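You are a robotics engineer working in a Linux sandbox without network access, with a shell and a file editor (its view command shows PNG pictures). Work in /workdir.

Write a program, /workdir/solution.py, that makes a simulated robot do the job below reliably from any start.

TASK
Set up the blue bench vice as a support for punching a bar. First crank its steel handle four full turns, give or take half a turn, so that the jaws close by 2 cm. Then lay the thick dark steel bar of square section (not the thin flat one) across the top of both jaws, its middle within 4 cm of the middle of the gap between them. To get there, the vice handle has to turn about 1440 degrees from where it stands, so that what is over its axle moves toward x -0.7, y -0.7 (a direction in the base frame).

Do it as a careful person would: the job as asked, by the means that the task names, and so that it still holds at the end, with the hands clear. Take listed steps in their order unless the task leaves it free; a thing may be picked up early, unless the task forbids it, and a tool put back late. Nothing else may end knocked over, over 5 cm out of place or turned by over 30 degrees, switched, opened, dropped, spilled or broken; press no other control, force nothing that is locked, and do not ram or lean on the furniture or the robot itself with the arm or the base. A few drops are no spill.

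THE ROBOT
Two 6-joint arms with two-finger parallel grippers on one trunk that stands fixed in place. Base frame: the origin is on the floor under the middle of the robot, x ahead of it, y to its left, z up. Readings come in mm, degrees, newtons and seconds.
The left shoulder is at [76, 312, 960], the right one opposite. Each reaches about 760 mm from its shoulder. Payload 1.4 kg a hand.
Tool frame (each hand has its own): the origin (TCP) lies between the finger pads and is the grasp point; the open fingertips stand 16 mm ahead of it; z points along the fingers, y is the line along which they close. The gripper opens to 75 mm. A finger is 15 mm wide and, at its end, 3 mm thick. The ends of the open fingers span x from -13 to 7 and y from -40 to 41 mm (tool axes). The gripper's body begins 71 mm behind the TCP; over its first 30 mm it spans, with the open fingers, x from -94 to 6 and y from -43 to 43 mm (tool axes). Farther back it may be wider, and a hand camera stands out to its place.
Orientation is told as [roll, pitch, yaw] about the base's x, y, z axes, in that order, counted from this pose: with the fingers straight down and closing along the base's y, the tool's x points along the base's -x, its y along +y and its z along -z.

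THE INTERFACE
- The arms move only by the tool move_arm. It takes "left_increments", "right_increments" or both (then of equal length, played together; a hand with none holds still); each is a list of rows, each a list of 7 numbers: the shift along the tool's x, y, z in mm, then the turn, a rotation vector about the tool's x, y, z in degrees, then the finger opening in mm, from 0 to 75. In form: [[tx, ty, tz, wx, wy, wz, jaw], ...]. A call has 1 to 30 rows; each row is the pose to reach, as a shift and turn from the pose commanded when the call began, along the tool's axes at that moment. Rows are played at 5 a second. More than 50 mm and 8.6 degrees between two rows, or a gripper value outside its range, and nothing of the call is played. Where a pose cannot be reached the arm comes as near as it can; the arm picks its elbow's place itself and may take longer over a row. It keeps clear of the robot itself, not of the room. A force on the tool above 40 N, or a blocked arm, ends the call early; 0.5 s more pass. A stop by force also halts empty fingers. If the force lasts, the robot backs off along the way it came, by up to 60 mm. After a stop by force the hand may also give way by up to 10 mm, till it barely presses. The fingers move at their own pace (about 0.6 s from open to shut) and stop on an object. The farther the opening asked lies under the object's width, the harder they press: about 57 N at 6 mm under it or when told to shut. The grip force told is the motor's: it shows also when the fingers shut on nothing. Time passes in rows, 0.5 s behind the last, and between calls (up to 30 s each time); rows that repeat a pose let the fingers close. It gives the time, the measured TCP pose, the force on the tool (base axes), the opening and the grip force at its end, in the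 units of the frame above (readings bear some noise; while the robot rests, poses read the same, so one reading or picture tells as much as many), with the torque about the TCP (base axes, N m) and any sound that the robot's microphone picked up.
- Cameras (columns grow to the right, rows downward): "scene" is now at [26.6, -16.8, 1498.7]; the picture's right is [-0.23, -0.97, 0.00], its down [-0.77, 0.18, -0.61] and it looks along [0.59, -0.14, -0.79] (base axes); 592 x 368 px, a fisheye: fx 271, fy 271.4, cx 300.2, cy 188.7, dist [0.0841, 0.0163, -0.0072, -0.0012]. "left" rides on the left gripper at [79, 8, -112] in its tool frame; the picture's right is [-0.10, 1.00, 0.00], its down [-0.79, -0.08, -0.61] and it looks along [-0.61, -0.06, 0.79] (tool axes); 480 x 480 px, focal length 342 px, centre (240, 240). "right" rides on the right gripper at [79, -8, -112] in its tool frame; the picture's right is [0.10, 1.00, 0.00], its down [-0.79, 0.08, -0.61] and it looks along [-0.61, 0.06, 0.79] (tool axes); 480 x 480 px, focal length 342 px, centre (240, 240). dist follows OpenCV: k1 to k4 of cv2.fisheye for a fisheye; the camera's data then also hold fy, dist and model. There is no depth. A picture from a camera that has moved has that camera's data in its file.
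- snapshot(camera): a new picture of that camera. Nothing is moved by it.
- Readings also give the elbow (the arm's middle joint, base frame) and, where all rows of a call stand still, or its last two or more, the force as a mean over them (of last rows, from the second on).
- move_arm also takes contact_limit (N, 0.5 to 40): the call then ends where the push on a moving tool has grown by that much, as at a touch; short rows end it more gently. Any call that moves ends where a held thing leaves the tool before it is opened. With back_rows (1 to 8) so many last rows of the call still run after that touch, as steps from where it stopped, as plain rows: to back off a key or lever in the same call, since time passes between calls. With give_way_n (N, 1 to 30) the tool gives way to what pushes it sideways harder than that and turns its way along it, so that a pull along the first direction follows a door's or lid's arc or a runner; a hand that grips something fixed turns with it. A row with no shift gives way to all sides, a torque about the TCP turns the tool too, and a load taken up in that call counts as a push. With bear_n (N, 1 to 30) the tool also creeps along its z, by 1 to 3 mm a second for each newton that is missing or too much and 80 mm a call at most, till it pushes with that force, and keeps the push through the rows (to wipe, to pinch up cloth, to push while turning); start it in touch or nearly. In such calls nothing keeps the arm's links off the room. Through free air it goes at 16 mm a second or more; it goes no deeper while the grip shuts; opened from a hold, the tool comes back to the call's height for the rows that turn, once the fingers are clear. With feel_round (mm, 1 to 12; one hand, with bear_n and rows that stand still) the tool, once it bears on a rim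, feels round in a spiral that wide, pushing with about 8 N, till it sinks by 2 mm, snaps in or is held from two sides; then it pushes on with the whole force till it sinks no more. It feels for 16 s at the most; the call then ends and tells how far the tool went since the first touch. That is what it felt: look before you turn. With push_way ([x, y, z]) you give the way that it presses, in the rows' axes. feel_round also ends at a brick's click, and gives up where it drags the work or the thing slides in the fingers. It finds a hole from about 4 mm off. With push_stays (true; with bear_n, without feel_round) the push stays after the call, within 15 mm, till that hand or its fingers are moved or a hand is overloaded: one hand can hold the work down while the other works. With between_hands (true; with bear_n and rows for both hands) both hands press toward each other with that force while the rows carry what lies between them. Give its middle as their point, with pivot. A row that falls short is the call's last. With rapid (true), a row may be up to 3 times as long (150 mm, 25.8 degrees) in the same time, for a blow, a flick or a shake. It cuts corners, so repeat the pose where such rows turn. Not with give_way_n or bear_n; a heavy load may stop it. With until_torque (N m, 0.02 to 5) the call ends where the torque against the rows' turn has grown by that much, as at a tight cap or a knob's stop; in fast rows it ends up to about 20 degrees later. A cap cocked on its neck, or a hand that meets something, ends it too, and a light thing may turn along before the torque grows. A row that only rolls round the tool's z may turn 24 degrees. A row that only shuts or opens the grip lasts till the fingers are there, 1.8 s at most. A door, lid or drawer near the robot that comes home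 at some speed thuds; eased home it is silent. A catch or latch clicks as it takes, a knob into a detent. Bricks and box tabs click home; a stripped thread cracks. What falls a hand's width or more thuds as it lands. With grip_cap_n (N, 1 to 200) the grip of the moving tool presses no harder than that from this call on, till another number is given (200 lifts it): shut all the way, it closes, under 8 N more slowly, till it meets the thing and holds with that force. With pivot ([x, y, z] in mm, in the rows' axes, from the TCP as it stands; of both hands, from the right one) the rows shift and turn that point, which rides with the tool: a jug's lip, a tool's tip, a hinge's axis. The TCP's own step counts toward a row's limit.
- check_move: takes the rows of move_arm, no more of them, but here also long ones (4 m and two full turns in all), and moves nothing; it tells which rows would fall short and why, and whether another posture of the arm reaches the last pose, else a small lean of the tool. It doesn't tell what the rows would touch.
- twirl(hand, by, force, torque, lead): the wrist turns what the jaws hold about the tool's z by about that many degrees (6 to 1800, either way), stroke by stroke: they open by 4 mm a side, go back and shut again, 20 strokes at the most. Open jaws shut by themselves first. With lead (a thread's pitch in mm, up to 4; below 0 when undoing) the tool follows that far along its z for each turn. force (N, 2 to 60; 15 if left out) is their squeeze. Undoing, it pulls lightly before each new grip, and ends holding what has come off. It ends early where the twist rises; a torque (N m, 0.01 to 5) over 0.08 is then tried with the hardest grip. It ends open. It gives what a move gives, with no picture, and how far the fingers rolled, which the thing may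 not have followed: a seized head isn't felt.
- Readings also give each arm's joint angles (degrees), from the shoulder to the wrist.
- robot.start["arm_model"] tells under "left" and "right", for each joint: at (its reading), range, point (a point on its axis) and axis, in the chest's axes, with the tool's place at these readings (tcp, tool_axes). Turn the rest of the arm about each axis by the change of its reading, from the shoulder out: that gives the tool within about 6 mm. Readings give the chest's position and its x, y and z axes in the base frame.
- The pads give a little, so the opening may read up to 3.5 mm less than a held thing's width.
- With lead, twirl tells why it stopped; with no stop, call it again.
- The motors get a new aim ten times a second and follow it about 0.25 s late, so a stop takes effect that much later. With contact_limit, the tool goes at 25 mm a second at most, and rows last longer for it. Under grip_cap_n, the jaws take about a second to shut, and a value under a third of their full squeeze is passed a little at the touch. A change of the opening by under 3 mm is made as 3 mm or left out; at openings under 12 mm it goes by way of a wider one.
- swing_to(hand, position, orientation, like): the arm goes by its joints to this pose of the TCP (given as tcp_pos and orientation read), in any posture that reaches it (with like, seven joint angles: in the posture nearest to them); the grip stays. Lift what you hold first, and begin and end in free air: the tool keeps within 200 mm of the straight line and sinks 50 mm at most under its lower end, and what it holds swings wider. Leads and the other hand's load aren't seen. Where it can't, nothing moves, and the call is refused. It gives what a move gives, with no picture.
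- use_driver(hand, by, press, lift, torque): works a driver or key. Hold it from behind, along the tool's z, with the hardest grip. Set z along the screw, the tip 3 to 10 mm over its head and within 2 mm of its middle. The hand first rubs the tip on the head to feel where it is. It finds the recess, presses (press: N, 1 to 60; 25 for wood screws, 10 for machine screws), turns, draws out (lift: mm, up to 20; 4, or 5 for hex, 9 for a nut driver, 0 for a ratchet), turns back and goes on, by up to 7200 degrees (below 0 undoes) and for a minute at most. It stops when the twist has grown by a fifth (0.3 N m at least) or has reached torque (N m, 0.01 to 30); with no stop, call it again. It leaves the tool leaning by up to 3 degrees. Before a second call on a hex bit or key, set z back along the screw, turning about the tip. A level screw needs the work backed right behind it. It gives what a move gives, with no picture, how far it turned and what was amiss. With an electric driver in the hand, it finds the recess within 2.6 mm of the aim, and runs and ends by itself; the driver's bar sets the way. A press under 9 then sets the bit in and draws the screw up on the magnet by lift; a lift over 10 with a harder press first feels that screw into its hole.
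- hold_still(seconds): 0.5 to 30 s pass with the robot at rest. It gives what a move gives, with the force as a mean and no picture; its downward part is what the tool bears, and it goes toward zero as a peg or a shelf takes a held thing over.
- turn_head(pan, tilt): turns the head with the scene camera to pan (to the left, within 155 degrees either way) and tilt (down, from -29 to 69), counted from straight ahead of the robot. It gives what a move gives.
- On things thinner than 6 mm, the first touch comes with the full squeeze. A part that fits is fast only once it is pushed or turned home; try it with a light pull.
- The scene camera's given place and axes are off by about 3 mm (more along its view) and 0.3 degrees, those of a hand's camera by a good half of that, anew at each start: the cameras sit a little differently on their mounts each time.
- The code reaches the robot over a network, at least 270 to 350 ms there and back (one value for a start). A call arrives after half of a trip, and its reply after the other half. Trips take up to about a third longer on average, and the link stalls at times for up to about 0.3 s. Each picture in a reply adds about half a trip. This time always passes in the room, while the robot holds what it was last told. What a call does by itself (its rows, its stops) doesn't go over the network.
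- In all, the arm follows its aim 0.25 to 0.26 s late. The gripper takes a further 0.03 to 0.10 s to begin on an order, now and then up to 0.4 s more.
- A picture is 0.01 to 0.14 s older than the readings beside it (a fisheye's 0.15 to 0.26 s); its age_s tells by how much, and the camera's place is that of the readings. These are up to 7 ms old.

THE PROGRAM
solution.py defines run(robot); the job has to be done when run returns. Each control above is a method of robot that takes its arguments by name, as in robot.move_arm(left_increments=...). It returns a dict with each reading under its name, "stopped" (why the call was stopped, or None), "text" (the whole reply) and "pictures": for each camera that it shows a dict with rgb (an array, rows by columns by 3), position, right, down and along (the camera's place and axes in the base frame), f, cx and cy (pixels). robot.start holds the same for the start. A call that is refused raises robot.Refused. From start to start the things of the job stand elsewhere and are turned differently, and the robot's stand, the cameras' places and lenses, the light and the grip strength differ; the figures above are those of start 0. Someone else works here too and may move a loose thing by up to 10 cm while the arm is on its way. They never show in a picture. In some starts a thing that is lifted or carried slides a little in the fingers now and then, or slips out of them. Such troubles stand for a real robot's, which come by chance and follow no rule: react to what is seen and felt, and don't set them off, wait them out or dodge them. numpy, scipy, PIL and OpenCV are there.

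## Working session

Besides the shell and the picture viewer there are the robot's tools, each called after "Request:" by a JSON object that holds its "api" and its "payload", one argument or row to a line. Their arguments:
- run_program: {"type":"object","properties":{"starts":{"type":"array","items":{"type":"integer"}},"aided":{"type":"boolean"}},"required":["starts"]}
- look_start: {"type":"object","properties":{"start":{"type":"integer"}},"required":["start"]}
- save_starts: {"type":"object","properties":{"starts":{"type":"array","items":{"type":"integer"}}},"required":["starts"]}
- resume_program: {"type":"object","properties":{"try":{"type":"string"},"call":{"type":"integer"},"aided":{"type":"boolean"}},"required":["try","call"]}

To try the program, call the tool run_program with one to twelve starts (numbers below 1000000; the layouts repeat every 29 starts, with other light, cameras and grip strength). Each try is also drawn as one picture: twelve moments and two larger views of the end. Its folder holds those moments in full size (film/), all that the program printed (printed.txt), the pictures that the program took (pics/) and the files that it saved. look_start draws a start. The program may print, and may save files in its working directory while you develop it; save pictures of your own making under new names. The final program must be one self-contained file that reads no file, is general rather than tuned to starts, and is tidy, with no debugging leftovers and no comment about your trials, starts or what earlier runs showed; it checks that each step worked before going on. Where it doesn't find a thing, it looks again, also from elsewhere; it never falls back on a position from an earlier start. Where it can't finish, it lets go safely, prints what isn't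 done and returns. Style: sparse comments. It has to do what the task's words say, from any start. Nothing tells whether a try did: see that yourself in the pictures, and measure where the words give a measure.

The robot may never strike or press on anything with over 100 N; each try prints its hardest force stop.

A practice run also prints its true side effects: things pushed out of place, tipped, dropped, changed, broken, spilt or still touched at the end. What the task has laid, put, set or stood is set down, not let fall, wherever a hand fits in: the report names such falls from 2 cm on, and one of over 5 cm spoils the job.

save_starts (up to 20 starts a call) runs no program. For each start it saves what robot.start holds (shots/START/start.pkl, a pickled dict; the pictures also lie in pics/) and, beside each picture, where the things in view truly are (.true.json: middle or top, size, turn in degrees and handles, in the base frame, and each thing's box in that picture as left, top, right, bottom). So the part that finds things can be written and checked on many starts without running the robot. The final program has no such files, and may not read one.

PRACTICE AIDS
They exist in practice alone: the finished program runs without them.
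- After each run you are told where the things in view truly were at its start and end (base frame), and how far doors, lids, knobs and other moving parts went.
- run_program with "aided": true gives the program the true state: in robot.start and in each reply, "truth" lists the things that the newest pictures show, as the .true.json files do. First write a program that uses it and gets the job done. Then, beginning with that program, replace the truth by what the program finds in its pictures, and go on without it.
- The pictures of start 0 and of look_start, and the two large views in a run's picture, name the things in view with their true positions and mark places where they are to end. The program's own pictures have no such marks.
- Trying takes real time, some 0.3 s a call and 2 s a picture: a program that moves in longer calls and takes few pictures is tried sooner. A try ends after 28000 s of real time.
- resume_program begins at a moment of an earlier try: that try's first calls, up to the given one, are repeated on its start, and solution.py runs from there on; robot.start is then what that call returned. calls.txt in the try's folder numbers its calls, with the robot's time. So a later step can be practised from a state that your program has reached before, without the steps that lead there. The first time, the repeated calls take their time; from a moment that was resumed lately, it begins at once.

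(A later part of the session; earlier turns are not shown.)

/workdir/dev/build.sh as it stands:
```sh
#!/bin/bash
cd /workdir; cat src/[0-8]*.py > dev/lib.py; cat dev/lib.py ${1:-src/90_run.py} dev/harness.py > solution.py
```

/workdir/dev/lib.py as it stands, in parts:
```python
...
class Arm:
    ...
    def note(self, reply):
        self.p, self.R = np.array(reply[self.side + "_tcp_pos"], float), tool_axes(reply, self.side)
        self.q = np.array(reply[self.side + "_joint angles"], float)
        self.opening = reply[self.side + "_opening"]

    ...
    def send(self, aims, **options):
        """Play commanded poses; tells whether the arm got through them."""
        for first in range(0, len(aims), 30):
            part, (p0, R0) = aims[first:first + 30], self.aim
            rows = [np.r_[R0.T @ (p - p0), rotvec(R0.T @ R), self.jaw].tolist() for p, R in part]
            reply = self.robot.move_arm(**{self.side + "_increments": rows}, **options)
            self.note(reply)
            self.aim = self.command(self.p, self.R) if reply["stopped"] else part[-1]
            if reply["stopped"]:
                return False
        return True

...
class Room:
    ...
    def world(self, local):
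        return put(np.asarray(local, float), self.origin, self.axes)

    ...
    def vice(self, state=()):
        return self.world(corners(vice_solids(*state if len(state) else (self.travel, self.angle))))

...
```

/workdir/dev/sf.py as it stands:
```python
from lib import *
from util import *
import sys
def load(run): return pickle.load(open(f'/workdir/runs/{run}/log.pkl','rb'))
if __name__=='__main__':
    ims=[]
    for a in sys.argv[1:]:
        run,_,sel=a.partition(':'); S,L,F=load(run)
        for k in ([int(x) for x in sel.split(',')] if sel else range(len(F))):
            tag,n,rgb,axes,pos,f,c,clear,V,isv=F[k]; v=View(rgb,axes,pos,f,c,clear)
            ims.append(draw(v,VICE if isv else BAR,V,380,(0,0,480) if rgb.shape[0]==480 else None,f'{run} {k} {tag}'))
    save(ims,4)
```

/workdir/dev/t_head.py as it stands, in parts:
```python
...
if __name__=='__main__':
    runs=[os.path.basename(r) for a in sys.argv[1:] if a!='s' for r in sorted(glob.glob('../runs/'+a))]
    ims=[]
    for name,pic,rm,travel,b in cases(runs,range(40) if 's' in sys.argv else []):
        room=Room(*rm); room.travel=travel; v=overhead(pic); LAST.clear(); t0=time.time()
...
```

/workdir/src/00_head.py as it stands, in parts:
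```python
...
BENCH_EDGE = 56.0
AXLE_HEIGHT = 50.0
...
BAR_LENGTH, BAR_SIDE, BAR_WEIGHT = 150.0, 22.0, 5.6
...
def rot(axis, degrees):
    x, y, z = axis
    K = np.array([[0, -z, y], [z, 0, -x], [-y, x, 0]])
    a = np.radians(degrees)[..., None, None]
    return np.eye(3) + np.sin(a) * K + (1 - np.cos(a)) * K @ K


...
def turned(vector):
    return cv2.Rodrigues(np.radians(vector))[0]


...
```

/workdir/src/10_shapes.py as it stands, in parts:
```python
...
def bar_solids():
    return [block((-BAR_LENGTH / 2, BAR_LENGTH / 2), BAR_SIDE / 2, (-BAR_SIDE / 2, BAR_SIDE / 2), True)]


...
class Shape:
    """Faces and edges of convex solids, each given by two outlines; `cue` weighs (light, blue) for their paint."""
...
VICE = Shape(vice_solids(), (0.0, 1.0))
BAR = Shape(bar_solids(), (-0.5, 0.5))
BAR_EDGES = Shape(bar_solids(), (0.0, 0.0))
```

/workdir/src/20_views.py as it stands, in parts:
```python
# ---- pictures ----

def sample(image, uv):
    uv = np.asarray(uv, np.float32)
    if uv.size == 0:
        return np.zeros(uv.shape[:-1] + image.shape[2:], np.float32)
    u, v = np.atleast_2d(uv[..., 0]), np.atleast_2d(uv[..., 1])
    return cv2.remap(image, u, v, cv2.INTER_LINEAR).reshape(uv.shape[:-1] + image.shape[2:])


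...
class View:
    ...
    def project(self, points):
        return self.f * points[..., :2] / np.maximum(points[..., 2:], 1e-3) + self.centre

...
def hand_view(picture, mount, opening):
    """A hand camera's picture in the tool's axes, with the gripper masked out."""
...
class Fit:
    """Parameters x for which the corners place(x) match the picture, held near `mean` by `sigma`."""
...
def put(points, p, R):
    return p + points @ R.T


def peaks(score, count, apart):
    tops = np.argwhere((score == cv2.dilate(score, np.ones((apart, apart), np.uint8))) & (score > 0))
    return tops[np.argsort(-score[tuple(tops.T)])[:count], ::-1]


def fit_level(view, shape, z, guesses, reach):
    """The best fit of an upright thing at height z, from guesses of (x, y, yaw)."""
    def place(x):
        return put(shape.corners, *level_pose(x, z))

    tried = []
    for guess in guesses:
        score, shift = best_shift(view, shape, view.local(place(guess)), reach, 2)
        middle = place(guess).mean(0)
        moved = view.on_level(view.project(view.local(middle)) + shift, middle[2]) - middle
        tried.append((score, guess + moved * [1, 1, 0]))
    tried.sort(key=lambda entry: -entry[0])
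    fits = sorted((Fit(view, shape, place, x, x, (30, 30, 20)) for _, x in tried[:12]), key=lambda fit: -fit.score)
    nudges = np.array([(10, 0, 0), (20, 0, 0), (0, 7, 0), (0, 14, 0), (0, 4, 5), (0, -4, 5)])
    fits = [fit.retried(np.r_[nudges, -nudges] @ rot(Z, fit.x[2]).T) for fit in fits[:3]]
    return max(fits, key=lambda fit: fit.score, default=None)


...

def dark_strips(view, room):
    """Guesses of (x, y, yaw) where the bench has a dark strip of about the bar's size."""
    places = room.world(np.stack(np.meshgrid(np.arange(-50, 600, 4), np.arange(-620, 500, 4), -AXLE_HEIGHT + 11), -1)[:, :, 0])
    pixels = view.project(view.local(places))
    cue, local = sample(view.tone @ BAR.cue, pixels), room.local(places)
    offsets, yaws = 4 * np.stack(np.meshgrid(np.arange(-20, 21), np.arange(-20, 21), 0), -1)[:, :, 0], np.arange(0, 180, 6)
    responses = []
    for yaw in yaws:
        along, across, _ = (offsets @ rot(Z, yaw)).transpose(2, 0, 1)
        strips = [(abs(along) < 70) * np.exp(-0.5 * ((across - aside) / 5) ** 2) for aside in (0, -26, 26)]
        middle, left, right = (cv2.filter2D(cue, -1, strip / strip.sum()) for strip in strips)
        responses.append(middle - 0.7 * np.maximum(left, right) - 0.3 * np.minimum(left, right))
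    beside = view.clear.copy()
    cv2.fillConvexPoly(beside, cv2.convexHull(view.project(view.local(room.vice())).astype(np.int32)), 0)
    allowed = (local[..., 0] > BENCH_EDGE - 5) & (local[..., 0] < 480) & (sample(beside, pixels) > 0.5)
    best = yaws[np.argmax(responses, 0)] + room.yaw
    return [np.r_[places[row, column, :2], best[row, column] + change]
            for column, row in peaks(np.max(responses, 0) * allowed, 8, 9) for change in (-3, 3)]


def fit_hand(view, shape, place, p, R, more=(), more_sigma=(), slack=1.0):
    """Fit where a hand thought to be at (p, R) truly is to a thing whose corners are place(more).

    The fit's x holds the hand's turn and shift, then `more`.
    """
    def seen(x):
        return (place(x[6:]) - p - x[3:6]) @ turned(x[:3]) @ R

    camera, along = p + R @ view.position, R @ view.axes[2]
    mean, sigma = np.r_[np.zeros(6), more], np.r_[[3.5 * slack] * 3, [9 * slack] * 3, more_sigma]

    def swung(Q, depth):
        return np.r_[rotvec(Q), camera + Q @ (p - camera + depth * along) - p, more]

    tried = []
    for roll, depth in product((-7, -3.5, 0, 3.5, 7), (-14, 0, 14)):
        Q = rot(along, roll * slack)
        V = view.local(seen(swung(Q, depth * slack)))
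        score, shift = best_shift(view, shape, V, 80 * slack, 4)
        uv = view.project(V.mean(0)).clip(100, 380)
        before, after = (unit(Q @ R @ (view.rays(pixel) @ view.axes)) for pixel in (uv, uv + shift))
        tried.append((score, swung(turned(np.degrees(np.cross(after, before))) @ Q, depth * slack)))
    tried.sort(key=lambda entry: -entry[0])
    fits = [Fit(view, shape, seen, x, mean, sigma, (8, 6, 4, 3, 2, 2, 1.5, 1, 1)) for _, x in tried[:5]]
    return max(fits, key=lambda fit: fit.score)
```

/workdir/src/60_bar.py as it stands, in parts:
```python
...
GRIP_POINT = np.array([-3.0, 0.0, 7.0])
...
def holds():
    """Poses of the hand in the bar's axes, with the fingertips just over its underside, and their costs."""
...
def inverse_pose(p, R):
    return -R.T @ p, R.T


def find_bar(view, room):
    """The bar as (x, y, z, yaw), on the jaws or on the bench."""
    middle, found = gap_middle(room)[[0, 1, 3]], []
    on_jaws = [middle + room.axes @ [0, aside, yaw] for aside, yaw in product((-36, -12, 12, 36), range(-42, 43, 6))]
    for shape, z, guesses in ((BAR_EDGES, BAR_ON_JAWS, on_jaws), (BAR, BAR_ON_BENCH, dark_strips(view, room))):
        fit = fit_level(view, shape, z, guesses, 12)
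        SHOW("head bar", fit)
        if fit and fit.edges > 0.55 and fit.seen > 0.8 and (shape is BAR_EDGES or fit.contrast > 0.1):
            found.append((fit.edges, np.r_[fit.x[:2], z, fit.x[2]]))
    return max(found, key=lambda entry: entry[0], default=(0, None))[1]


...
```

View /workdir/pics/v.png

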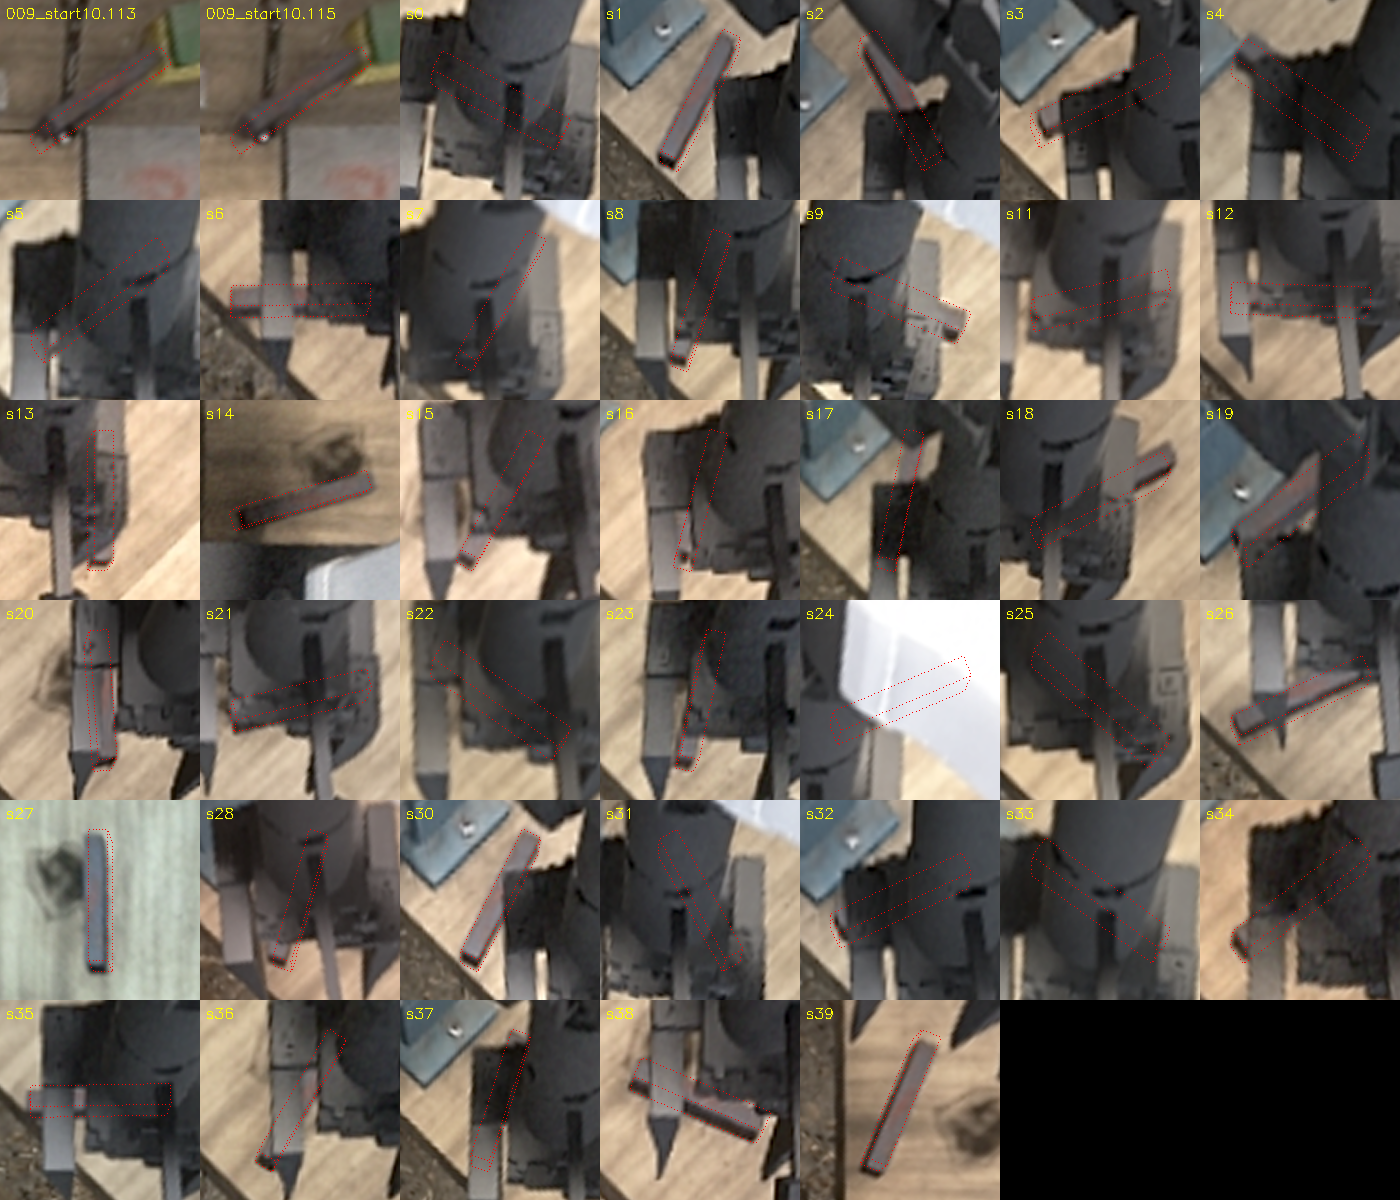

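```bash
cd /workdir/dev; python - <<'E'
p='../src/10_shapes.py'; s=open(p).read()
s=s.replace("BAR = Shape(bar_solids(), (-0.5, 0.5))","BAR = Shape(bar_solids(), (-2.5, 2.5))")
open(p,'w').write(s)
p='../src/20_views.py'; s=open(p).read()
old=s[s.index("def dark_strips"):s.index("def fit_hand")]
s=s.replace(old,'''def dark_strips(view, room):
    """Guesses of (x, y, yaw) where the bench has a dark strip of about the bar's size."""
    local = np.dstack(np.meshgrid(np.arange(-50, 520, 4), np.arange(-620, 500, 4), BAR_SIDE / 2 - AXLE_HEIGHT))
    places = room.world(local)
    pixels = view.project(view.local(places))
    cue = sample(view.tone @ BAR.cue, pixels)
    offsets, yaws = 4 * np.dstack(np.meshgrid(np.arange(-24, 25), np.arange(-24, 25), 0)), np.arange(0, 180, 6)
    responses = []
    for yaw in yaws:
        along, across, _ = (offsets @ rot(Z, yaw)).transpose(2, 0, 1)
        parts = [(abs(along - middle) < 24) * np.exp(-0.5 * ((across - aside) / 4) ** 2)
                 for middle in (-48, 0, 48) for aside in (0, -24, 24)]
        means = np.reshape([cv2.filter2D(cue, -1, part / part.sum()) for part in parts], (3, 3, *cue.shape))
        responses.append(np.tanh(means[:, :1] - means[:, 1:]).mean((0, 1)) - 0.5 * means[:, 0].std(0))
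    beside = view.clear.copy()
    cv2.fillConvexPoly(beside, cv2.convexHull(view.project(view.local(room.vice())).astype(np.int32)), 0)
    allowed = (local[..., 0] > BENCH_EDGE - 5) & (local[..., 0] < 420) & (sample(beside, pixels) > 0.5)
    best = yaws[np.argmax(responses, 0)] + room.yaw
    return [np.r_[places[row, column, :2], best[row, column] + change]
            for column, row in peaks(np.max(responses, 0) * allowed, 12, 9) for change in (-3, 3)]


''')
s=s.replace("nudges = np.array([(10, 0, 0), (20, 0, 0),","nudges = np.array([(6, 0, 0), (12, 0, 0), (20, 0, 0),")
open(p,'w').write(s)
p='../src/60_bar.py'; s=open(p).read()
s=s.replace("fit.edges > 0.55 and fit.seen > 0.8 and (shape is BAR_EDGES or fit.contrast > 0.1)","fit.edges > 0.56 and fit.seen > 0.8 and (shape is BAR_EDGES or fit.contrast > 0.4)")
open(p,'w').write(s)
s=open('t_head.py').read().replace("range(40) if","[1,10,14,26,27,29,30,38,39] if"); open('t_head.py','w').write(s)
E
bash build.sh; python t_head.py '008*' '009*' s
cat > t_hold.py <<'E'
from sf import *
import glob,os
hp,hR,_=holds()
for run in [os.path.basename(r) for a in sys.argv[1:] for r in sorted(glob.glob('../runs/'+a))]:
    S,L,F=load(run); plans=[l for l in open(f'../runs/{run}/trace.txt') if ' plan ' in l or ' hold #' in l]
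    for l in plans:
        if ' plan ' in l:
            lean=float(l.split('lean')[1].split()[0]); hx=float(l.split('hold [')[1].split()[0])
            k=np.argmin(abs(np.degrees(np.arcsin(hR[:,0,2]))-lean)+abs(hp[:,0]-hx)); p,R=inverse_pose(hp[k],hR[k]); continue
        i=int(l.split('#')[1].split()[0]); tag,n,rgb,axes,pos,f,c,clear,V,isv=F[i]
        op=[r for nm,kw,r in L[:n] if nm=='move_arm'][-1][L[n-1][1]['camera']+'_opening']
        view=hand_view(L[n-1][2]['pictures'][L[n-1][1]['camera']],(axes,pos),op)
        def pose(x):
            Q = R @ turned(x[:3]) @ R.T
            return GRIP_POINT + Q @ (p + R @ x[3:] - GRIP_POINT), Q @ R
        fs=[Fit(view, BAR_EDGES, lambda x: put(BAR.corners, *pose(x)), (0,t,0,a,0,0), np.zeros(6),(1.5, 5, 1.5, 8, 2, 3), (6, 4, 3, 2, 1.5, 1, 1)) for t,a in [(0,0)]+list(product((-12,-6,0,6,12),(-12,0,12)))]
        b=max(fs,key=lambda f:f.score)
        print(run,i,lean,'nominal',fs[0].x,'%.2f %.2f'%(fs[0].edges,fs[0].score),'best',b.x,'%.2f %.2f'%(b.edges,b.score))
E
python t_hold.py '009*'
```

```text
    008_start10.3 [ 6.   1.2  0.  -0.1] e0.44 c0.00 e0.91 c1.36 | true e0.91 c1.36 2.4s
    008_start2.3 [-3.9 -4.1  0.  -0.7] e0.37 c0.00 e0.84 c1.34 | true e0.84 c1.34 1.8s
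    008_start2.85 [-3.8 -4.2  0.  -0.7] e0.35 c0.00 e0.83 c1.34 | true e0.83 c1.34 2.3s
    008_start23.3 [ 0.8  5.6  0.  -0.7] e0.46 c0.00 e0.77 c1.36 | true e0.77 c1.36 2.6s
    008_start27.3 [0.4 8.1 0.  0.5] e0.41 c0.00 e0.82 c1.51 | true e0.82 c1.51 2.1s
    009_start0.3 [-0.4  2.6  0.   0.2] e0.37 c0.00 e0.81 c1.55 | true e0.81 c1.55 2.2s
    009_start0.73 [-0.4  2.7  0.   0.2] e0.39 c0.00 e0.81 c1.51 | true e0.81 c1.51 1.7s
    009_start0.101 [-0.3  3.2  0.   0.5] e0.40 c0.00 e0.83 c1.39 | true e0.83 c1.39 1.8s
BAD 009_start0.130 [-177.1 -491.6 -128.    -6.7] e0.66 c0.00 e0.68 c0.78 | true e0.65 c0.32 1.8s
    009_start0.132 [0.5 4.9 0.  0. ] e0.70 c0.00 e0.46 c1.23 | true e0.70 c0.49 1.9s
    009_start10.3 [ 6.   1.2  0.  -0.1] e0.43 c0.00 e0.91 c1.36 | true e0.91 c1.36 1.8s
    009_start10.72 [ 5.9  1.3  0.  -0.1] e0.45 c0.00 e0.90 c1.39 | true e0.90 c1.39 1.6s
BAD 009_start10.113 None e0.37 c0.00 e0.49 c2.43 | true e0.55 c0.37 1.7s
BAD 009_start10.115 None e0.41 c0.00 e0.56 c2.29 | true e0.51 c0.49 1.8s
    009_start23.3 [ 0.8  5.6  0.  -0.7] e0.46 c0.00 e0.77 c1.36 | true e0.77 c1.36 2.2s
    009_start23.73 [ 1.   5.5  0.  -0.7] e0.40 c0.00 e0.76 c1.37 | true e0.76 c1.37 1.8s
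    009_start23.75 [ 1.7  3.7  0.  -1. ] e0.46 c0.00 e0.77 c1.27 | true e0.77 c1.28 2.1s
    009_start23.79 [-0.7  5.6  0.  -0.1] e0.45 c0.00 e0.80 c1.30 | true e0.79 c1.30 1.9s
    009_start23.83 [ 1.4  5.6  0.  -0.6] e0.39 c0.00 e0.79 c1.34 | true e0.79 c1.34 2.1s
BAD s1 [-225.9 -161.5    0.    23.8] e0.41 c0.00 e0.58 c1.06 | true e0.81 c1.26 2.0s
    s10 [ 7.3 -0.6  0.  -0.2] e0.40 c0.00 e0.90 c1.37 | true e0.90 c1.37 2.6s
BAD s14 None e0.38 c0.00 e0.54 c1.35 | true e0.74 c0.93 2.3s
BAD s26 None e0.39 c0.00 e0.43 c1.42 | true e0.65 c1.71 2.9s
    s27 [-4.3  5.8  0.   0.4] e0.53 c0.00 e0.78 c1.49 | true e0.78 c1.49 2.9s
    s29 [ 9.1 -0.5  0.   0.2] e0.45 c0.00 e0.66 c1.41 | true e0.66 c1.41 2.7s
BAD s30 [-220.7 -148.1    0.    24. ] e0.40 c0.00 e0.58 c1.06 | true e0.72 c1.22 1.9s
BAD s38 None e0.43 c0.00 e0.55 c2.09 | true e0.55 c1.03 1.9s
    s39 [-8.9  1.6  0.  -0.3] e0.40 c0.00 e0.88 c1.24 | true e0.88 c1.24 2.5s
009_start0 10 0.0 nominal [-0.1 -3.   0.8 -0.4  1.5  1.1] 0.83 0.83 best [-0.1 -3.   0.8 -0.4  1.5  1.1] 0.83 0.83
009_start0 11 0.0 nominal [-0.1 -3.   0.5 -0.1  1.3  1.9] 0.88 0.88 best [-0.1 -3.   0.5 -0.1  1.3  1.9] 0.88 0.88
009_start0 16 35.0 nominal [ 0.1  0.6  0.4 -0.5  0.1 -0.2] 0.91 0.91 best [ 0.1  0.6  0.4 -0.5  0.1 -0.2] 0.91 0.91
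009_start0 17 35.0 nominal [ 0.2 -0.1  0.7 -0.7  0.4  0.6] 0.81 0.81 best [ 0.2 -0.1  0.7 -0.7  0.4  0.6] 0.81 0.81
009_start0 19 35.0 nominal [ 0.3 -1.   1.1 -0.7  1.   1.8] 0.82 0.82 best [ 0.3 -1.   1.1 -0.7  1.   1.8] 0.82 0.82
009_start0 21 35.0 nominal [ 0.1  0.6  0.2 -0.5 -0.2 -0.2] 0.91 0.91 best [ 0.1  0.6  0.2 -0.5 -0.2 -0.2] 0.91 0.91
009_start10 10 -5.0 nominal [ 0.  16.   1.  -3.2  0.5 -8.4] 0.53 0.47 best [-0.3 13.6  0.3 -0.9 -0.4 -5.3] 0.58 0.54
009_start10 11 -5.0 nominal [-0.1 14.5  1.7 -3.   1.2 -8.2] 0.48 0.42 best [ 0.1 10.2  0.2  0.2  0.1 -5.4] 0.54 0.51
009_start10 13 -5.0 nominal [-0.1 14.4  1.1 -3.3  0.5 -7.1] 0.60 0.56 best [-0.1 14.4  1.1 -3.3  0.5 -7.1] 0.60 0.56
009_start10 15 -5.0 nominal [-0.  16.8  1.2 -2.8  0.5 -8.5] 0.49 0.43 best [ 0.2 12.5  0.3 -1.  -0.3 -4.6] 0.54 0.52
```

```bash
cd /workdir; ls; ls src dev runs; wc -l src/*; cat dev/build.sh; cat src/00_head.py src/10_shapes.py src/20_views.py
```

```text
dev
pics
runs
shots
solution.py
src
start0
dev:
P.json
armlib.py
ba0.py
ba1.py
ba2.py
build.sh
cam0.pkl
exp1.py
exp2.py
exp3.py
exp4.py
exp5.py
grip.py
harness.py
kin.py
lib.py
model0.py
mont.py
reach.py
sf.py
showlog.py
t_S.py
t_cab.py
t_feas.py
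t_hand.py
t_head.py
t_hold.py
t_kin.py
t_plan.py
t_st.py
t_stiff.py
t_vice.py
tab.py
util.py
views.py
vis.py
ws.py
z.py

runs:
002_start1
004_start0
005_start0
006_start0
007_start0
008_start10
008_start2
008_start23
008_start27
009_start0
009_start10
009_start23

src:
00_head.py
10_shapes.py
20_views.py
30_kin.py
40_arm.py
50_crank.py
60_bar.py
90_run.py
   75 src/00_head.py
  110 src/10_shapes.py
  276 src/20_views.py
   66 src/30_kin.py
  247 src/40_arm.py
  138 src/50_crank.py
  255 src/60_bar.py
   80 src/90_run.py
 1247 total
#!/bin/bash
cd /workdir; cat src/[0-8]*.py > dev/lib.py; cat dev/lib.py ${1:-src/90_run.py} dev/harness.py > solution.py
"""Crank a bench vice four turns shut, then lay the square steel bar across its jaws.

Lengths are in mm, angles in degrees. The vice's own axes start on its axle at the face of the
open jaw: x runs along the screw into the vice, z is up.
"""
from itertools import product

import cv2
import numpy as np
from numpy.lib.stride_tricks import sliding_window_view
from scipy.spatial.transform import Rotation

TURNS = 4
LEAD = 5.0
BENCH_Z = 760.0
BENCH_EDGE = 56.0
AXLE_HEIGHT = 50.0
JAW_TOP = 78.0
MOVING_FACE, FIXED_FACE = 47.6, 81.0
ROD_X = -20.5
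BAR_LENGTH, BAR_SIDE, BAR_WEIGHT = 150.0, 22.0, 5.6

X, Y, Z = np.eye(3)
DOWN = np.diag([-1.0, 1.0, -1.0])
JOINT_STIFFNESS = np.array([85.0, 85.0, 85.0, 12.0, 12.0, 12.0])


class Trouble(Exception):
    pass


def unit(v):
    return np.asarray(v, float) / np.linalg.norm(v)


def rot(axis, degrees):
    x, y, z = axis
    K = np.array([[0, -z, y], [z, 0, -x], [-y, x, 0]])
    a = np.radians(degrees)[..., None, None]
    return np.eye(3) + np.sin(a) * K + (1 - np.cos(a)) * K @ K


def apply(R, v):
    return (R @ np.asarray(v, float)[..., None])[..., 0]


def rotvec(R):
    return np.degrees(cv2.Rodrigues(R)[0].ravel())


def turned(vector):
    return cv2.Rodrigues(np.radians(vector))[0]


def wrap(degrees, period=360):
    return (degrees + period / 2) % period - period / 2


def heading(v):
    v = np.asarray(v)
    return np.degrees(np.arctan2(v[..., 1], v[..., 0]))


def grid(*ranges):
    return np.array(list(product(*ranges)), float).T


def short_of(value, wanted, scale):
    return (np.maximum(wanted - value, 0) / scale) ** 2


def tool_axes(reply, side):
    return Rotation.from_euler("xyz", reply[side + "_orientation"], degrees=True).as_matrix() @ DOWN


# ---- shapes of the things ----

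def block(x, half, z, painted, top_x=None, top_half=None):
    def level(x, h, z):
        return np.array([[x[0], -h, z], [x[1], -h, z], [x[1], h, z], [x[0], h, z]], float)
    return level(x, half, z[0]), level(top_x or x, top_half or half, z[1]), painted


def rod(a, b, radius, side):
    angles = np.arange(16) * np.pi / 8
    ring = radius * (np.outer(np.cos(angles), side) + np.outer(np.sin(angles), np.cross(unit(b - a), side)))
    return a + ring, b + ring, False


def vice_solids(travel=0.0, angle=0.0):
    c, d = ROD_X * X, rot(X, angle) @ Y
    moving = [
        rod(-33.9 * X, 2 * X, 13.1, d), rod(c - 71.9 * d, c + 71.9 * d, 4.9, X),
        rod(c + 71.9 * d, c + 80.6 * d, 7.7, X), rod(c - 71.9 * d, c - 80.6 * d, 7.7, X),
        block((1, 30.8), 28.9, (-22.4, 55.4), True, top_half=39.4),
        block((1, 40.8), 49.7, (55.4, JAW_TOP), True, (19.8, 40.8)),
        block((40.8, MOVING_FACE), 49.7, (55.4, JAW_TOP), False),
        block((30.8, 110), 19.3, (-21.3, 16.2), False)]
    fixed = [
        block((FIXED_FACE, 87.8), 49.7, (55.4, JAW_TOP), False),
        block((87.8, 129.1), 49.7, (55.4, JAW_TOP), True, (87.8, 109.7)),
        block((95.7, 140.5), 35.3, (30.8, 55.4), True, (95.7, 130.6), 43.7),
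        block((95.8, 184), 33.5, (-40.1, 30.8), True, top_half=34.1),
        block((147.9, 182.3), 27.9, (30.8, 39.5), False),
        block((81.8, 208.6), 74.8, (-AXLE_HEIGHT, -40.1), True)]
    return [(a + travel * X, b + travel * X, painted) for a, b, painted in moving] + fixed


def bar_solids():
    return [block((-BAR_LENGTH / 2, BAR_LENGTH / 2), BAR_SIDE / 2, (-BAR_SIDE / 2, BAR_SIDE / 2), True)]


def corners(solids):
    return np.concatenate([np.r_[a, b] for a, b, _ in solids])


class Shape:
    """Faces and edges of convex solids, each given by two outlines; `cue` weighs (light, blue) for their paint."""

    def __init__(self, solids, cue):
        self.cue, self.corners = np.array(cue, np.float32), corners(solids)
        self.painted = np.array([painted for _, _, painted in solids])
        faces, edges, self.first, base = [], [], [], 0
        for outline, _, _ in solids:
            n, f = len(outline), len(faces)
            self.first.append(f)
            faces += [(b, b + n // 3, b + 2 * n // 3, b) for b in (base, base + n)]
            for k in range(n):
                i, j, side = base + k, base + (k + 1) % n, f + 2 + k
                faces.append((i, j, j + n, i + n))
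                edges += [(i, j, f, side, 0), (i + n, j + n, f + 1, side, 0),
                          (i, i + n, side, f + 2 + (k - 1) % n, n > 4)]
            base += 2 * n
        self.faces, self.edges, self.outward = np.array(faces), np.array(edges), 1.0
        owner = np.searchsorted(self.first, np.arange(len(faces)), "right") - 1
        middles = np.array([np.r_[a, b].mean(0) for a, b, _ in solids])
        normal, offset = self.planes(self.corners)
        self.outward = np.sign(offset - (normal * middles[owner]).sum(1))

    def planes(self, V):
        a, b, c, d = V[self.faces.T]
        normal = np.cross(c - a, d - b)
        normal *= (self.outward / np.linalg.norm(normal, axis=1))[:, None]
        return normal, (normal * a).sum(1)

    def cast(self, V, rays, shrink=0.0):
        """How far along each ray from the camera the first solid begins, and which one it is."""
        normal, offset = self.planes(V)
        slope = rays @ normal.T + 1e-9
        t = (offset - shrink) / slope
        enter = np.maximum.reduceat(np.where(slope < 0, t, 0), self.first, axis=1)
        leave = np.minimum.reduceat(np.where(slope > 0, t, np.inf), self.first, axis=1)
        enter[enter >= leave] = np.inf
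        return enter.min(1), enter.argmin(1)

    def outline(self, V, view, gap=3.0):
        """Points on the visible edges as (corner, corner, share), with their pixels and normals."""
        facing = self.planes(V)[1] < 0
        i, j, f, g, smooth = self.edges.T
        seen = np.where(smooth, facing[f] ^ facing[g], facing[f] | facing[g]) & (np.minimum(V[i, 2], V[j, 2]) > 10)
        i, j = i[seen], j[seen]
        along = view.project(V[j]) - view.project(V[i])
        length = np.linalg.norm(along, axis=1) + 1e-9
        count = np.round(length / gap).astype(int).clip(1, 200)
        edge = np.repeat(np.arange(len(i)), count)
        t = ((np.arange(len(edge)) - (np.cumsum(count) - count)[edge] + 0.5) / count[edge])[:, None]
        points = V[i[edge]] + t * (V[j[edge]] - V[i[edge]])
        free = self.cast(V, points, 0.2)[0] > 1
        edge = edge[free]
        normal = along[edge, ::-1] * [1, -1] / length[edge, None]
        return (i[edge], j[edge], t[free]), view.project(points[free]), normal

    def patches(self, V, view, uv, normal):
        """Pixels beside the edges: those on the paint and those off it."""
        uv = np.concatenate([uv + s * normal for s in (-7, -3, 3, 7)])
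        depth, solid = self.cast(V, view.rays(uv))
        on = np.isfinite(depth) & self.painted[solid]
        return uv[on], uv[~on]


VICE = Shape(vice_solids(), (0.0, 1.0))
BAR = Shape(bar_solids(), (-2.5, 2.5))
BAR_EDGES = Shape(bar_solids(), (0.0, 0.0))


# ---- pictures ----

def sample(image, uv):
    uv = np.asarray(uv, np.float32)
    if uv.size == 0:
        return np.zeros(uv.shape[:-1] + image.shape[2:], np.float32)
    u, v = np.atleast_2d(uv[..., 0]), np.atleast_2d(uv[..., 1])
    return cv2.remap(image, u, v, cv2.INTER_LINEAR).reshape(uv.shape[:-1] + image.shape[2:])


def blur(image, sigma):
    return cv2.GaussianBlur(image, (0, 0), sigma)


def camera_axes(picture):
    return Rotation.from_matrix([picture["right"], picture["down"], picture["along"]]).as_matrix()


class View:
    """A pinhole picture as light and blueness, with a mask of where it shows the room."""

    def __init__(self, rgb, axes, position, f, centre, clear):
        self.rgb, self.axes, self.position, self.f, self.centre = rgb, axes, position, f, np.array(centre)
        self.clear = clear.astype(np.float32)
        r, g, b = np.log(rgb.astype(np.float32) + 12).transpose(2, 0, 1)
        self.tone = np.dstack([blur((r + g + b) / 3, 0.8), 1.5 * blur((g + b) / 2 - r, 1.0)])
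        self.stacks = {}

    def local(self, points):
        return (points - self.position) @ self.axes.T

    def project(self, points):
        return self.f * points[..., :2] / np.maximum(points[..., 2:], 1e-3) + self.centre

    def rays(self, uv):
        return np.concatenate([(uv - self.centre) / self.f, np.ones(uv.shape[:-1] + (1,))], -1)

    def on_level(self, uv, z):
        ray = self.rays(np.asarray(uv, float)) @ self.axes
        return self.position + ray * (z - self.position[2]) / ray[..., 2:]

    def hide(self, solid):
        """Mask out the convex solid with these corners."""
        hull = cv2.convexHull(self.project(self.local(np.array(solid))).clip(-9999, 9999).astype(np.int32))
        cv2.fillConvexPoly(self.clear, hull, 0)
        cv2.polylines(self.clear, [hull], True, 0, 13)
        self.stacks = {}

    def stack(self, shape, cell):
        """Coarse maps: edge strength in eight directions, the shape's paint cue, and the mask."""
        if (shape, cell) not in self.stacks:
            gx, gy = (cv2.Sobel(self.tone, cv2.CV_32F, *order) / 4 for order in ((1, 0), (0, 1)))
            slopes = [np.linalg.norm(np.cos(a) * gx + np.sin(a) * gy, axis=2) for a in np.arange(8) * np.pi / 8]
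            slopes = [(s / (s + 0.15)).astype(np.float32) for s in slopes]
            near = np.ones((cell + 1 - cell % 2,) * 2, np.uint8)
            maps = [cv2.dilate((slopes[k] - slopes[k - 4]).clip(0), near) for k in range(8)]
            maps = [m * self.clear + 0.2 * (1 - self.clear) for m in maps]
            maps += [self.tone @ shape.cue * self.clear, self.clear]
            self.stacks[shape, cell] = np.array([blur(m, 0.6 * cell)[::cell, ::cell] for m in maps])
        return self.stacks[shape, cell]


def overhead(picture, scale=2.0):
    """A picture redrawn as if its camera looked straight down on the bench."""
    position = np.array(picture["position"])
    x, y = np.meshgrid(np.arange(1000, 0, -scale), np.arange(900, -900, -scale), indexing="ij")
    ray = (np.dstack([x, y, np.full_like(x, BENCH_Z)]) - position) @ camera_axes(picture).T
    r = np.hypot(ray[..., 0], ray[..., 1]) + 1e-9
    angle = np.minimum(np.arctan2(r, ray[..., 2]), 1.3)
    if "dist" in picture:
        k = angle * (1 + sum(c * angle ** (2 * n + 2) for n, c in enumerate(picture["dist"]))) / r
    else:
        k = np.tan(angle) / r
    u = (picture["f"] * k * ray[..., 0] + picture["cx"] - 0.5).astype(np.float32)
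    v = (picture.get("fy", picture["f"]) * k * ray[..., 1] + picture["cy"] - 0.5).astype(np.float32)
    height, width = picture["rgb"].shape[:2]
    clear = (u > 1) & (u < width - 2) & (v > 1) & (v < height - 2) & (angle < 1.05)
    return View(cv2.remap(picture["rgb"], u, v, cv2.INTER_CUBIC), np.array([-Y, -X, -Z]), position,
                (position[2] - BENCH_Z) / scale, (np.array([900, 1000]) - position[1::-1]) / scale, clear)


def hand_view(picture, mount, opening):
    """A hand camera's picture in the tool's axes, with the gripper masked out."""
    rgb = picture["rgb"]
    view = View(rgb, *mount, picture["f"], (picture["cx"] - 0.5, picture["cy"] - 0.5), np.ones(rgb.shape[:2]))
    sections = ((16, (-9, 6), 3), (-61, (-70, 6), 24))
    for side in (-1, 1):
        view.hide([(x, side * (opening / 2 + y), z) for z, xs, thick in sections for x in xs for y in (0, thick)])
    view.hide(list(product((-94, 8), (-90, 90), (-100, -61))))
    return view


# ---- fitting shapes to pictures ----

def best_shift(view, shape, V, reach, cell):
    """The shift in pixels, up to `reach`, that best lays the shape on the picture, and its score."""
    stack, n = view.stack(shape, cell), int(reach / cell)
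    _, uv, normal = shape.outline(V, view, 2.0 * cell)
    if len(uv) < 8:
        return -np.inf, np.zeros(2)
    on, off = shape.patches(V, view, uv, normal)
    low = np.round(uv.min(0) / cell).astype(int).clip(-200, 600) - n - 5
    high = np.round(uv.max(0) / cell).astype(int).clip(-200, 600) + n + 6
    size = np.array(stack.shape[:0:-1])
    a, b = low.clip(0, size), high.clip(0, size)
    if (a >= b).any():
        return -np.inf, np.zeros(2)
    part = np.zeros((10, *(high - low)[::-1]), np.float32)
    part[:8] = 0.2
    part[:, a[1] - low[1]:b[1] - low[1], a[0] - low[0]:b[0] - low[0]] = stack[:, a[1]:b[1], a[0]:b[0]]
    windows = sliding_window_view(part, (2 * n + 1,) * 2, (1, 2))

    def total(layer, points):
        at = (np.round(points / cell).astype(int) - low - n).clip(0, np.array(windows.shape[2:0:-1]) - 1)
        return windows[layer, at[:, 1], at[:, 0]].sum(0)

    direction = np.round(np.arctan2(normal[:, 1], normal[:, 0]) * 8 / np.pi).astype(int) % 8
    seen_on, seen_off = total(9, on), total(9, off)
    contrast = total(8, on) / (seen_on + 1e-3) - total(8, off) / (seen_off + 1e-3)
    score = total(direction, uv) / len(uv) + 0.5 * np.tanh(1.5 * contrast) * seen_on / max(len(on), 1)
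    row, column = np.unravel_index(score.argmax(), score.shape)
    return score[row, column], cell * (np.array([column, row]) - n)


def nearest_edges(view, uv, normal, spread):
    """For each point, how far along its normal the picture has an edge, and how clear that is."""
    steps = np.arange(-2 * spread - 2, 2 * spread + 2.1, 0.5)
    line = uv[:, None] + steps[:, None] * normal[:, None]
    along = normal[:, None, ::-1] * [1, -1]
    tone = sum(sample(view.tone, line + s * along) for s in (-1.5, 0, 1.5)) / 3
    slope = np.linalg.norm(tone[:, 4:] - tone[:, :-4], axis=2)
    before, here, after, steps = slope[:, :-2], slope[:, 1:-1], slope[:, 2:], steps[3:-3]
    clear = sample(view.clear, line)[:, 3:-3] > 0.99
    peak = (here >= before) & (here > after) & clear
    best = np.arange(len(uv)), (peak * here / (here + 0.1) * np.exp(-0.5 * (steps / spread) ** 2)).argmax(1)
    a, b, c = before[best], here[best], after[best]
    offset = steps[best[1]] + 0.25 * ((a - c) / np.minimum(a - 2 * b + c, -1e-6)).clip(-1, 1)
    return offset, peak[best] * b ** 2 / (b ** 2 + 0.08 ** 2), clear[:, len(steps) // 2]


class Fit:
    """Parameters x for which the corners place(x) match the picture, held near `mean` by `sigma`."""

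    def __init__(self, view, shape, place, x, mean, sigma, spreads=(4, 3, 2, 2, 1.5, 1, 1)):
        self.view, self.shape, self.place, self.spreads = view, shape, place, spreads
        self.x, self.mean, self.sigma = (np.array(v, float) for v in (x, mean, sigma))
        self.edges = self.contrast = self.seen = self.score = 0.0
        if all(self.improve(spread) for spread in spreads):
            self.judge()

    def improve(self, spread):
        view, prior = self.view, self.sigma ** -2
        (i, j, t), uv, normal = self.shape.outline(view.local(self.place(self.x)), view)
        if len(uv) < 8:
            return False
        offset, weight, _ = nearest_edges(view, uv, normal, spread)
        weight = 0.3 * weight / (1 + (offset / spread) ** 2)
        nudged = [view.local(self.place(self.x + d)) for d in 0.01 * np.eye(len(self.x))]
        J = np.array([((view.project(V[i] + t * (V[j] - V[i])) - uv) * normal).sum(1) / 0.01 for V in nudged])
        pull = J @ (weight * offset) + prior * (self.mean - self.x)
        self.x += np.linalg.solve(J * weight @ J.T + np.diag(prior), pull)
        return True

    def judge(self):
        view, V = self.view, self.view.local(self.place(self.x))
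        _, uv, normal = self.shape.outline(V, view)
        if len(uv) < 8:
            return
        offset, weight, clear = nearest_edges(view, uv, normal, 1.5)
        on, off = (p[sample(view.clear, p) > 0.99] for p in self.shape.patches(V, view, uv, normal))
        if min(len(on), len(off), clear.sum()) >= 8:
            self.seen = clear.mean()
            self.edges = (weight * np.exp(-0.5 * (offset / 1.2) ** 2))[clear].mean()
            step = np.median(sample(view.tone, on), 0) - np.median(sample(view.tone, off), 0)
            self.contrast = step @ self.shape.cue
            strain = (((self.x - self.mean) / self.sigma) ** 2).sum()
            self.score = self.edges + 0.3 * np.tanh(2 * self.contrast) - 0.003 * strain

    def retried(self, changes):
        """The best of this fit and those begun at x plus each of the changes."""
        others = [Fit(self.view, self.shape, self.place, self.x + change, self.mean, self.sigma, self.spreads)
                  for change in changes]
        return max([self] + others, key=lambda fit: fit.score)


def level_pose(x, z):
    return np.array([x[0], x[1], z]), rot(Z, x[2])


def put(points, p, R):
    return p + points @ R.T


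def peaks(score, count, apart):
    tops = np.argwhere((score == cv2.dilate(score, np.ones((apart, apart), np.uint8))) & (score > 0))
    return tops[np.argsort(-score[tuple(tops.T)])[:count], ::-1]


def fit_level(view, shape, z, guesses, reach):
    """The best fit of an upright thing at height z, from guesses of (x, y, yaw)."""
    def place(x):
        return put(shape.corners, *level_pose(x, z))

    tried = []
    for guess in guesses:
        score, shift = best_shift(view, shape, view.local(place(guess)), reach, 2)
        middle = place(guess).mean(0)
        moved = view.on_level(view.project(view.local(middle)) + shift, middle[2]) - middle
        tried.append((score, guess + moved * [1, 1, 0]))
    tried.sort(key=lambda entry: -entry[0])
    fits = sorted((Fit(view, shape, place, x, x, (30, 30, 20)) for _, x in tried[:12]), key=lambda fit: -fit.score)
    nudges = np.array([(6, 0, 0), (12, 0, 0), (20, 0, 0), (0, 7, 0), (0, 14, 0), (0, 4, 5), (0, -4, 5)])
    fits = [fit.retried(np.r_[nudges, -nudges] @ rot(Z, fit.x[2]).T) for fit in fits[:3]]
    return max(fits, key=lambda fit: fit.score, default=None)


def find_vice(view):
    blue = view.tone[..., 1] * view.clear
    blob = (blur(blue, 14) / (blur(view.clear, 14) + 1e-3) - blur(blue, 40) / (blur(view.clear, 40) + 1e-3)) * view.clear
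    guesses = []
    for pixel in peaks(blob, 5, 41):
        middle = view.on_level(pixel, BENCH_Z + 80)
        guesses += [np.r_[(middle - 85 * rot(Z, yaw) @ X)[:2], yaw] for yaw in range(-180, 180, 10)]
    fit = fit_level(view, VICE, BENCH_Z + AXLE_HEIGHT, guesses, 30)
    return fit if fit and fit.edges > 0.47 and fit.contrast > 0.2 and fit.seen > 0.8 else None


def dark_strips(view, room):
    """Guesses of (x, y, yaw) where the bench has a dark strip of about the bar's size."""
    local = np.dstack(np.meshgrid(np.arange(-50, 520, 4), np.arange(-620, 500, 4), BAR_SIDE / 2 - AXLE_HEIGHT))
    places = room.world(local)
    pixels = view.project(view.local(places))
    cue = sample(view.tone @ BAR.cue, pixels)
    offsets, yaws = 4 * np.dstack(np.meshgrid(np.arange(-24, 25), np.arange(-24, 25), 0)), np.arange(0, 180, 6)
    responses = []
    for yaw in yaws:
        along, across, _ = (offsets @ rot(Z, yaw)).transpose(2, 0, 1)
        parts = [(abs(along - middle) < 24) * np.exp(-0.5 * ((across - aside) / 4) ** 2)
                 for middle in (-48, 0, 48) for aside in (0, -24, 24)]
        means = np.reshape([cv2.filter2D(cue, -1, part / part.sum()) for part in parts], (3, 3, *cue.shape))
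        responses.append(np.tanh(means[:, :1] - means[:, 1:]).mean((0, 1)) - 0.5 * means[:, 0].std(0))
    beside = view.clear.copy()
    cv2.fillConvexPoly(beside, cv2.convexHull(view.project(view.local(room.vice())).astype(np.int32)), 0)
    allowed = (local[..., 0] > BENCH_EDGE - 5) & (local[..., 0] < 420) & (sample(beside, pixels) > 0.5)
    best = yaws[np.argmax(responses, 0)] + room.yaw
    return [np.r_[places[row, column, :2], best[row, column] + change]
            for column, row in peaks(np.max(responses, 0) * allowed, 12, 9) for change in (-3, 3)]


def fit_hand(view, shape, place, p, R, more=(), more_sigma=(), slack=1.0):
    """Fit where a hand thought to be at (p, R) truly is to a thing whose corners are place(more).

    The fit's x holds the hand's turn and shift, then `more`.
    """
    def seen(x):
        return (place(x[6:]) - p - x[3:6]) @ turned(x[:3]) @ R

    camera, along = p + R @ view.position, R @ view.axes[2]
    mean, sigma = np.r_[np.zeros(6), more], np.r_[[3.5 * slack] * 3, [9 * slack] * 3, more_sigma]

    def swung(Q, depth):
        return np.r_[rotvec(Q), camera + Q @ (p - camera + depth * along) - p, more]

    tried = []
    for roll, depth in product((-7, -3.5, 0, 3.5, 7), (-14, 0, 14)):
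        Q = rot(along, roll * slack)
        V = view.local(seen(swung(Q, depth * slack)))
        score, shift = best_shift(view, shape, V, 80 * slack, 4)
        uv = view.project(V.mean(0)).clip(100, 380)
        before, after = (unit(Q @ R @ (view.rays(pixel) @ view.axes)) for pixel in (uv, uv + shift))
        tried.append((score, swung(turned(np.degrees(np.cross(after, before))) @ Q, depth * slack)))
    tried.sort(key=lambda entry: -entry[0])
    fits = [Fit(view, shape, seen, x, mean, sigma, (8, 6, 4, 3, 2, 2, 1.5, 1, 1)) for _, x in tried[:5]]
    return max(fits, key=lambda fit: fit.score)
```

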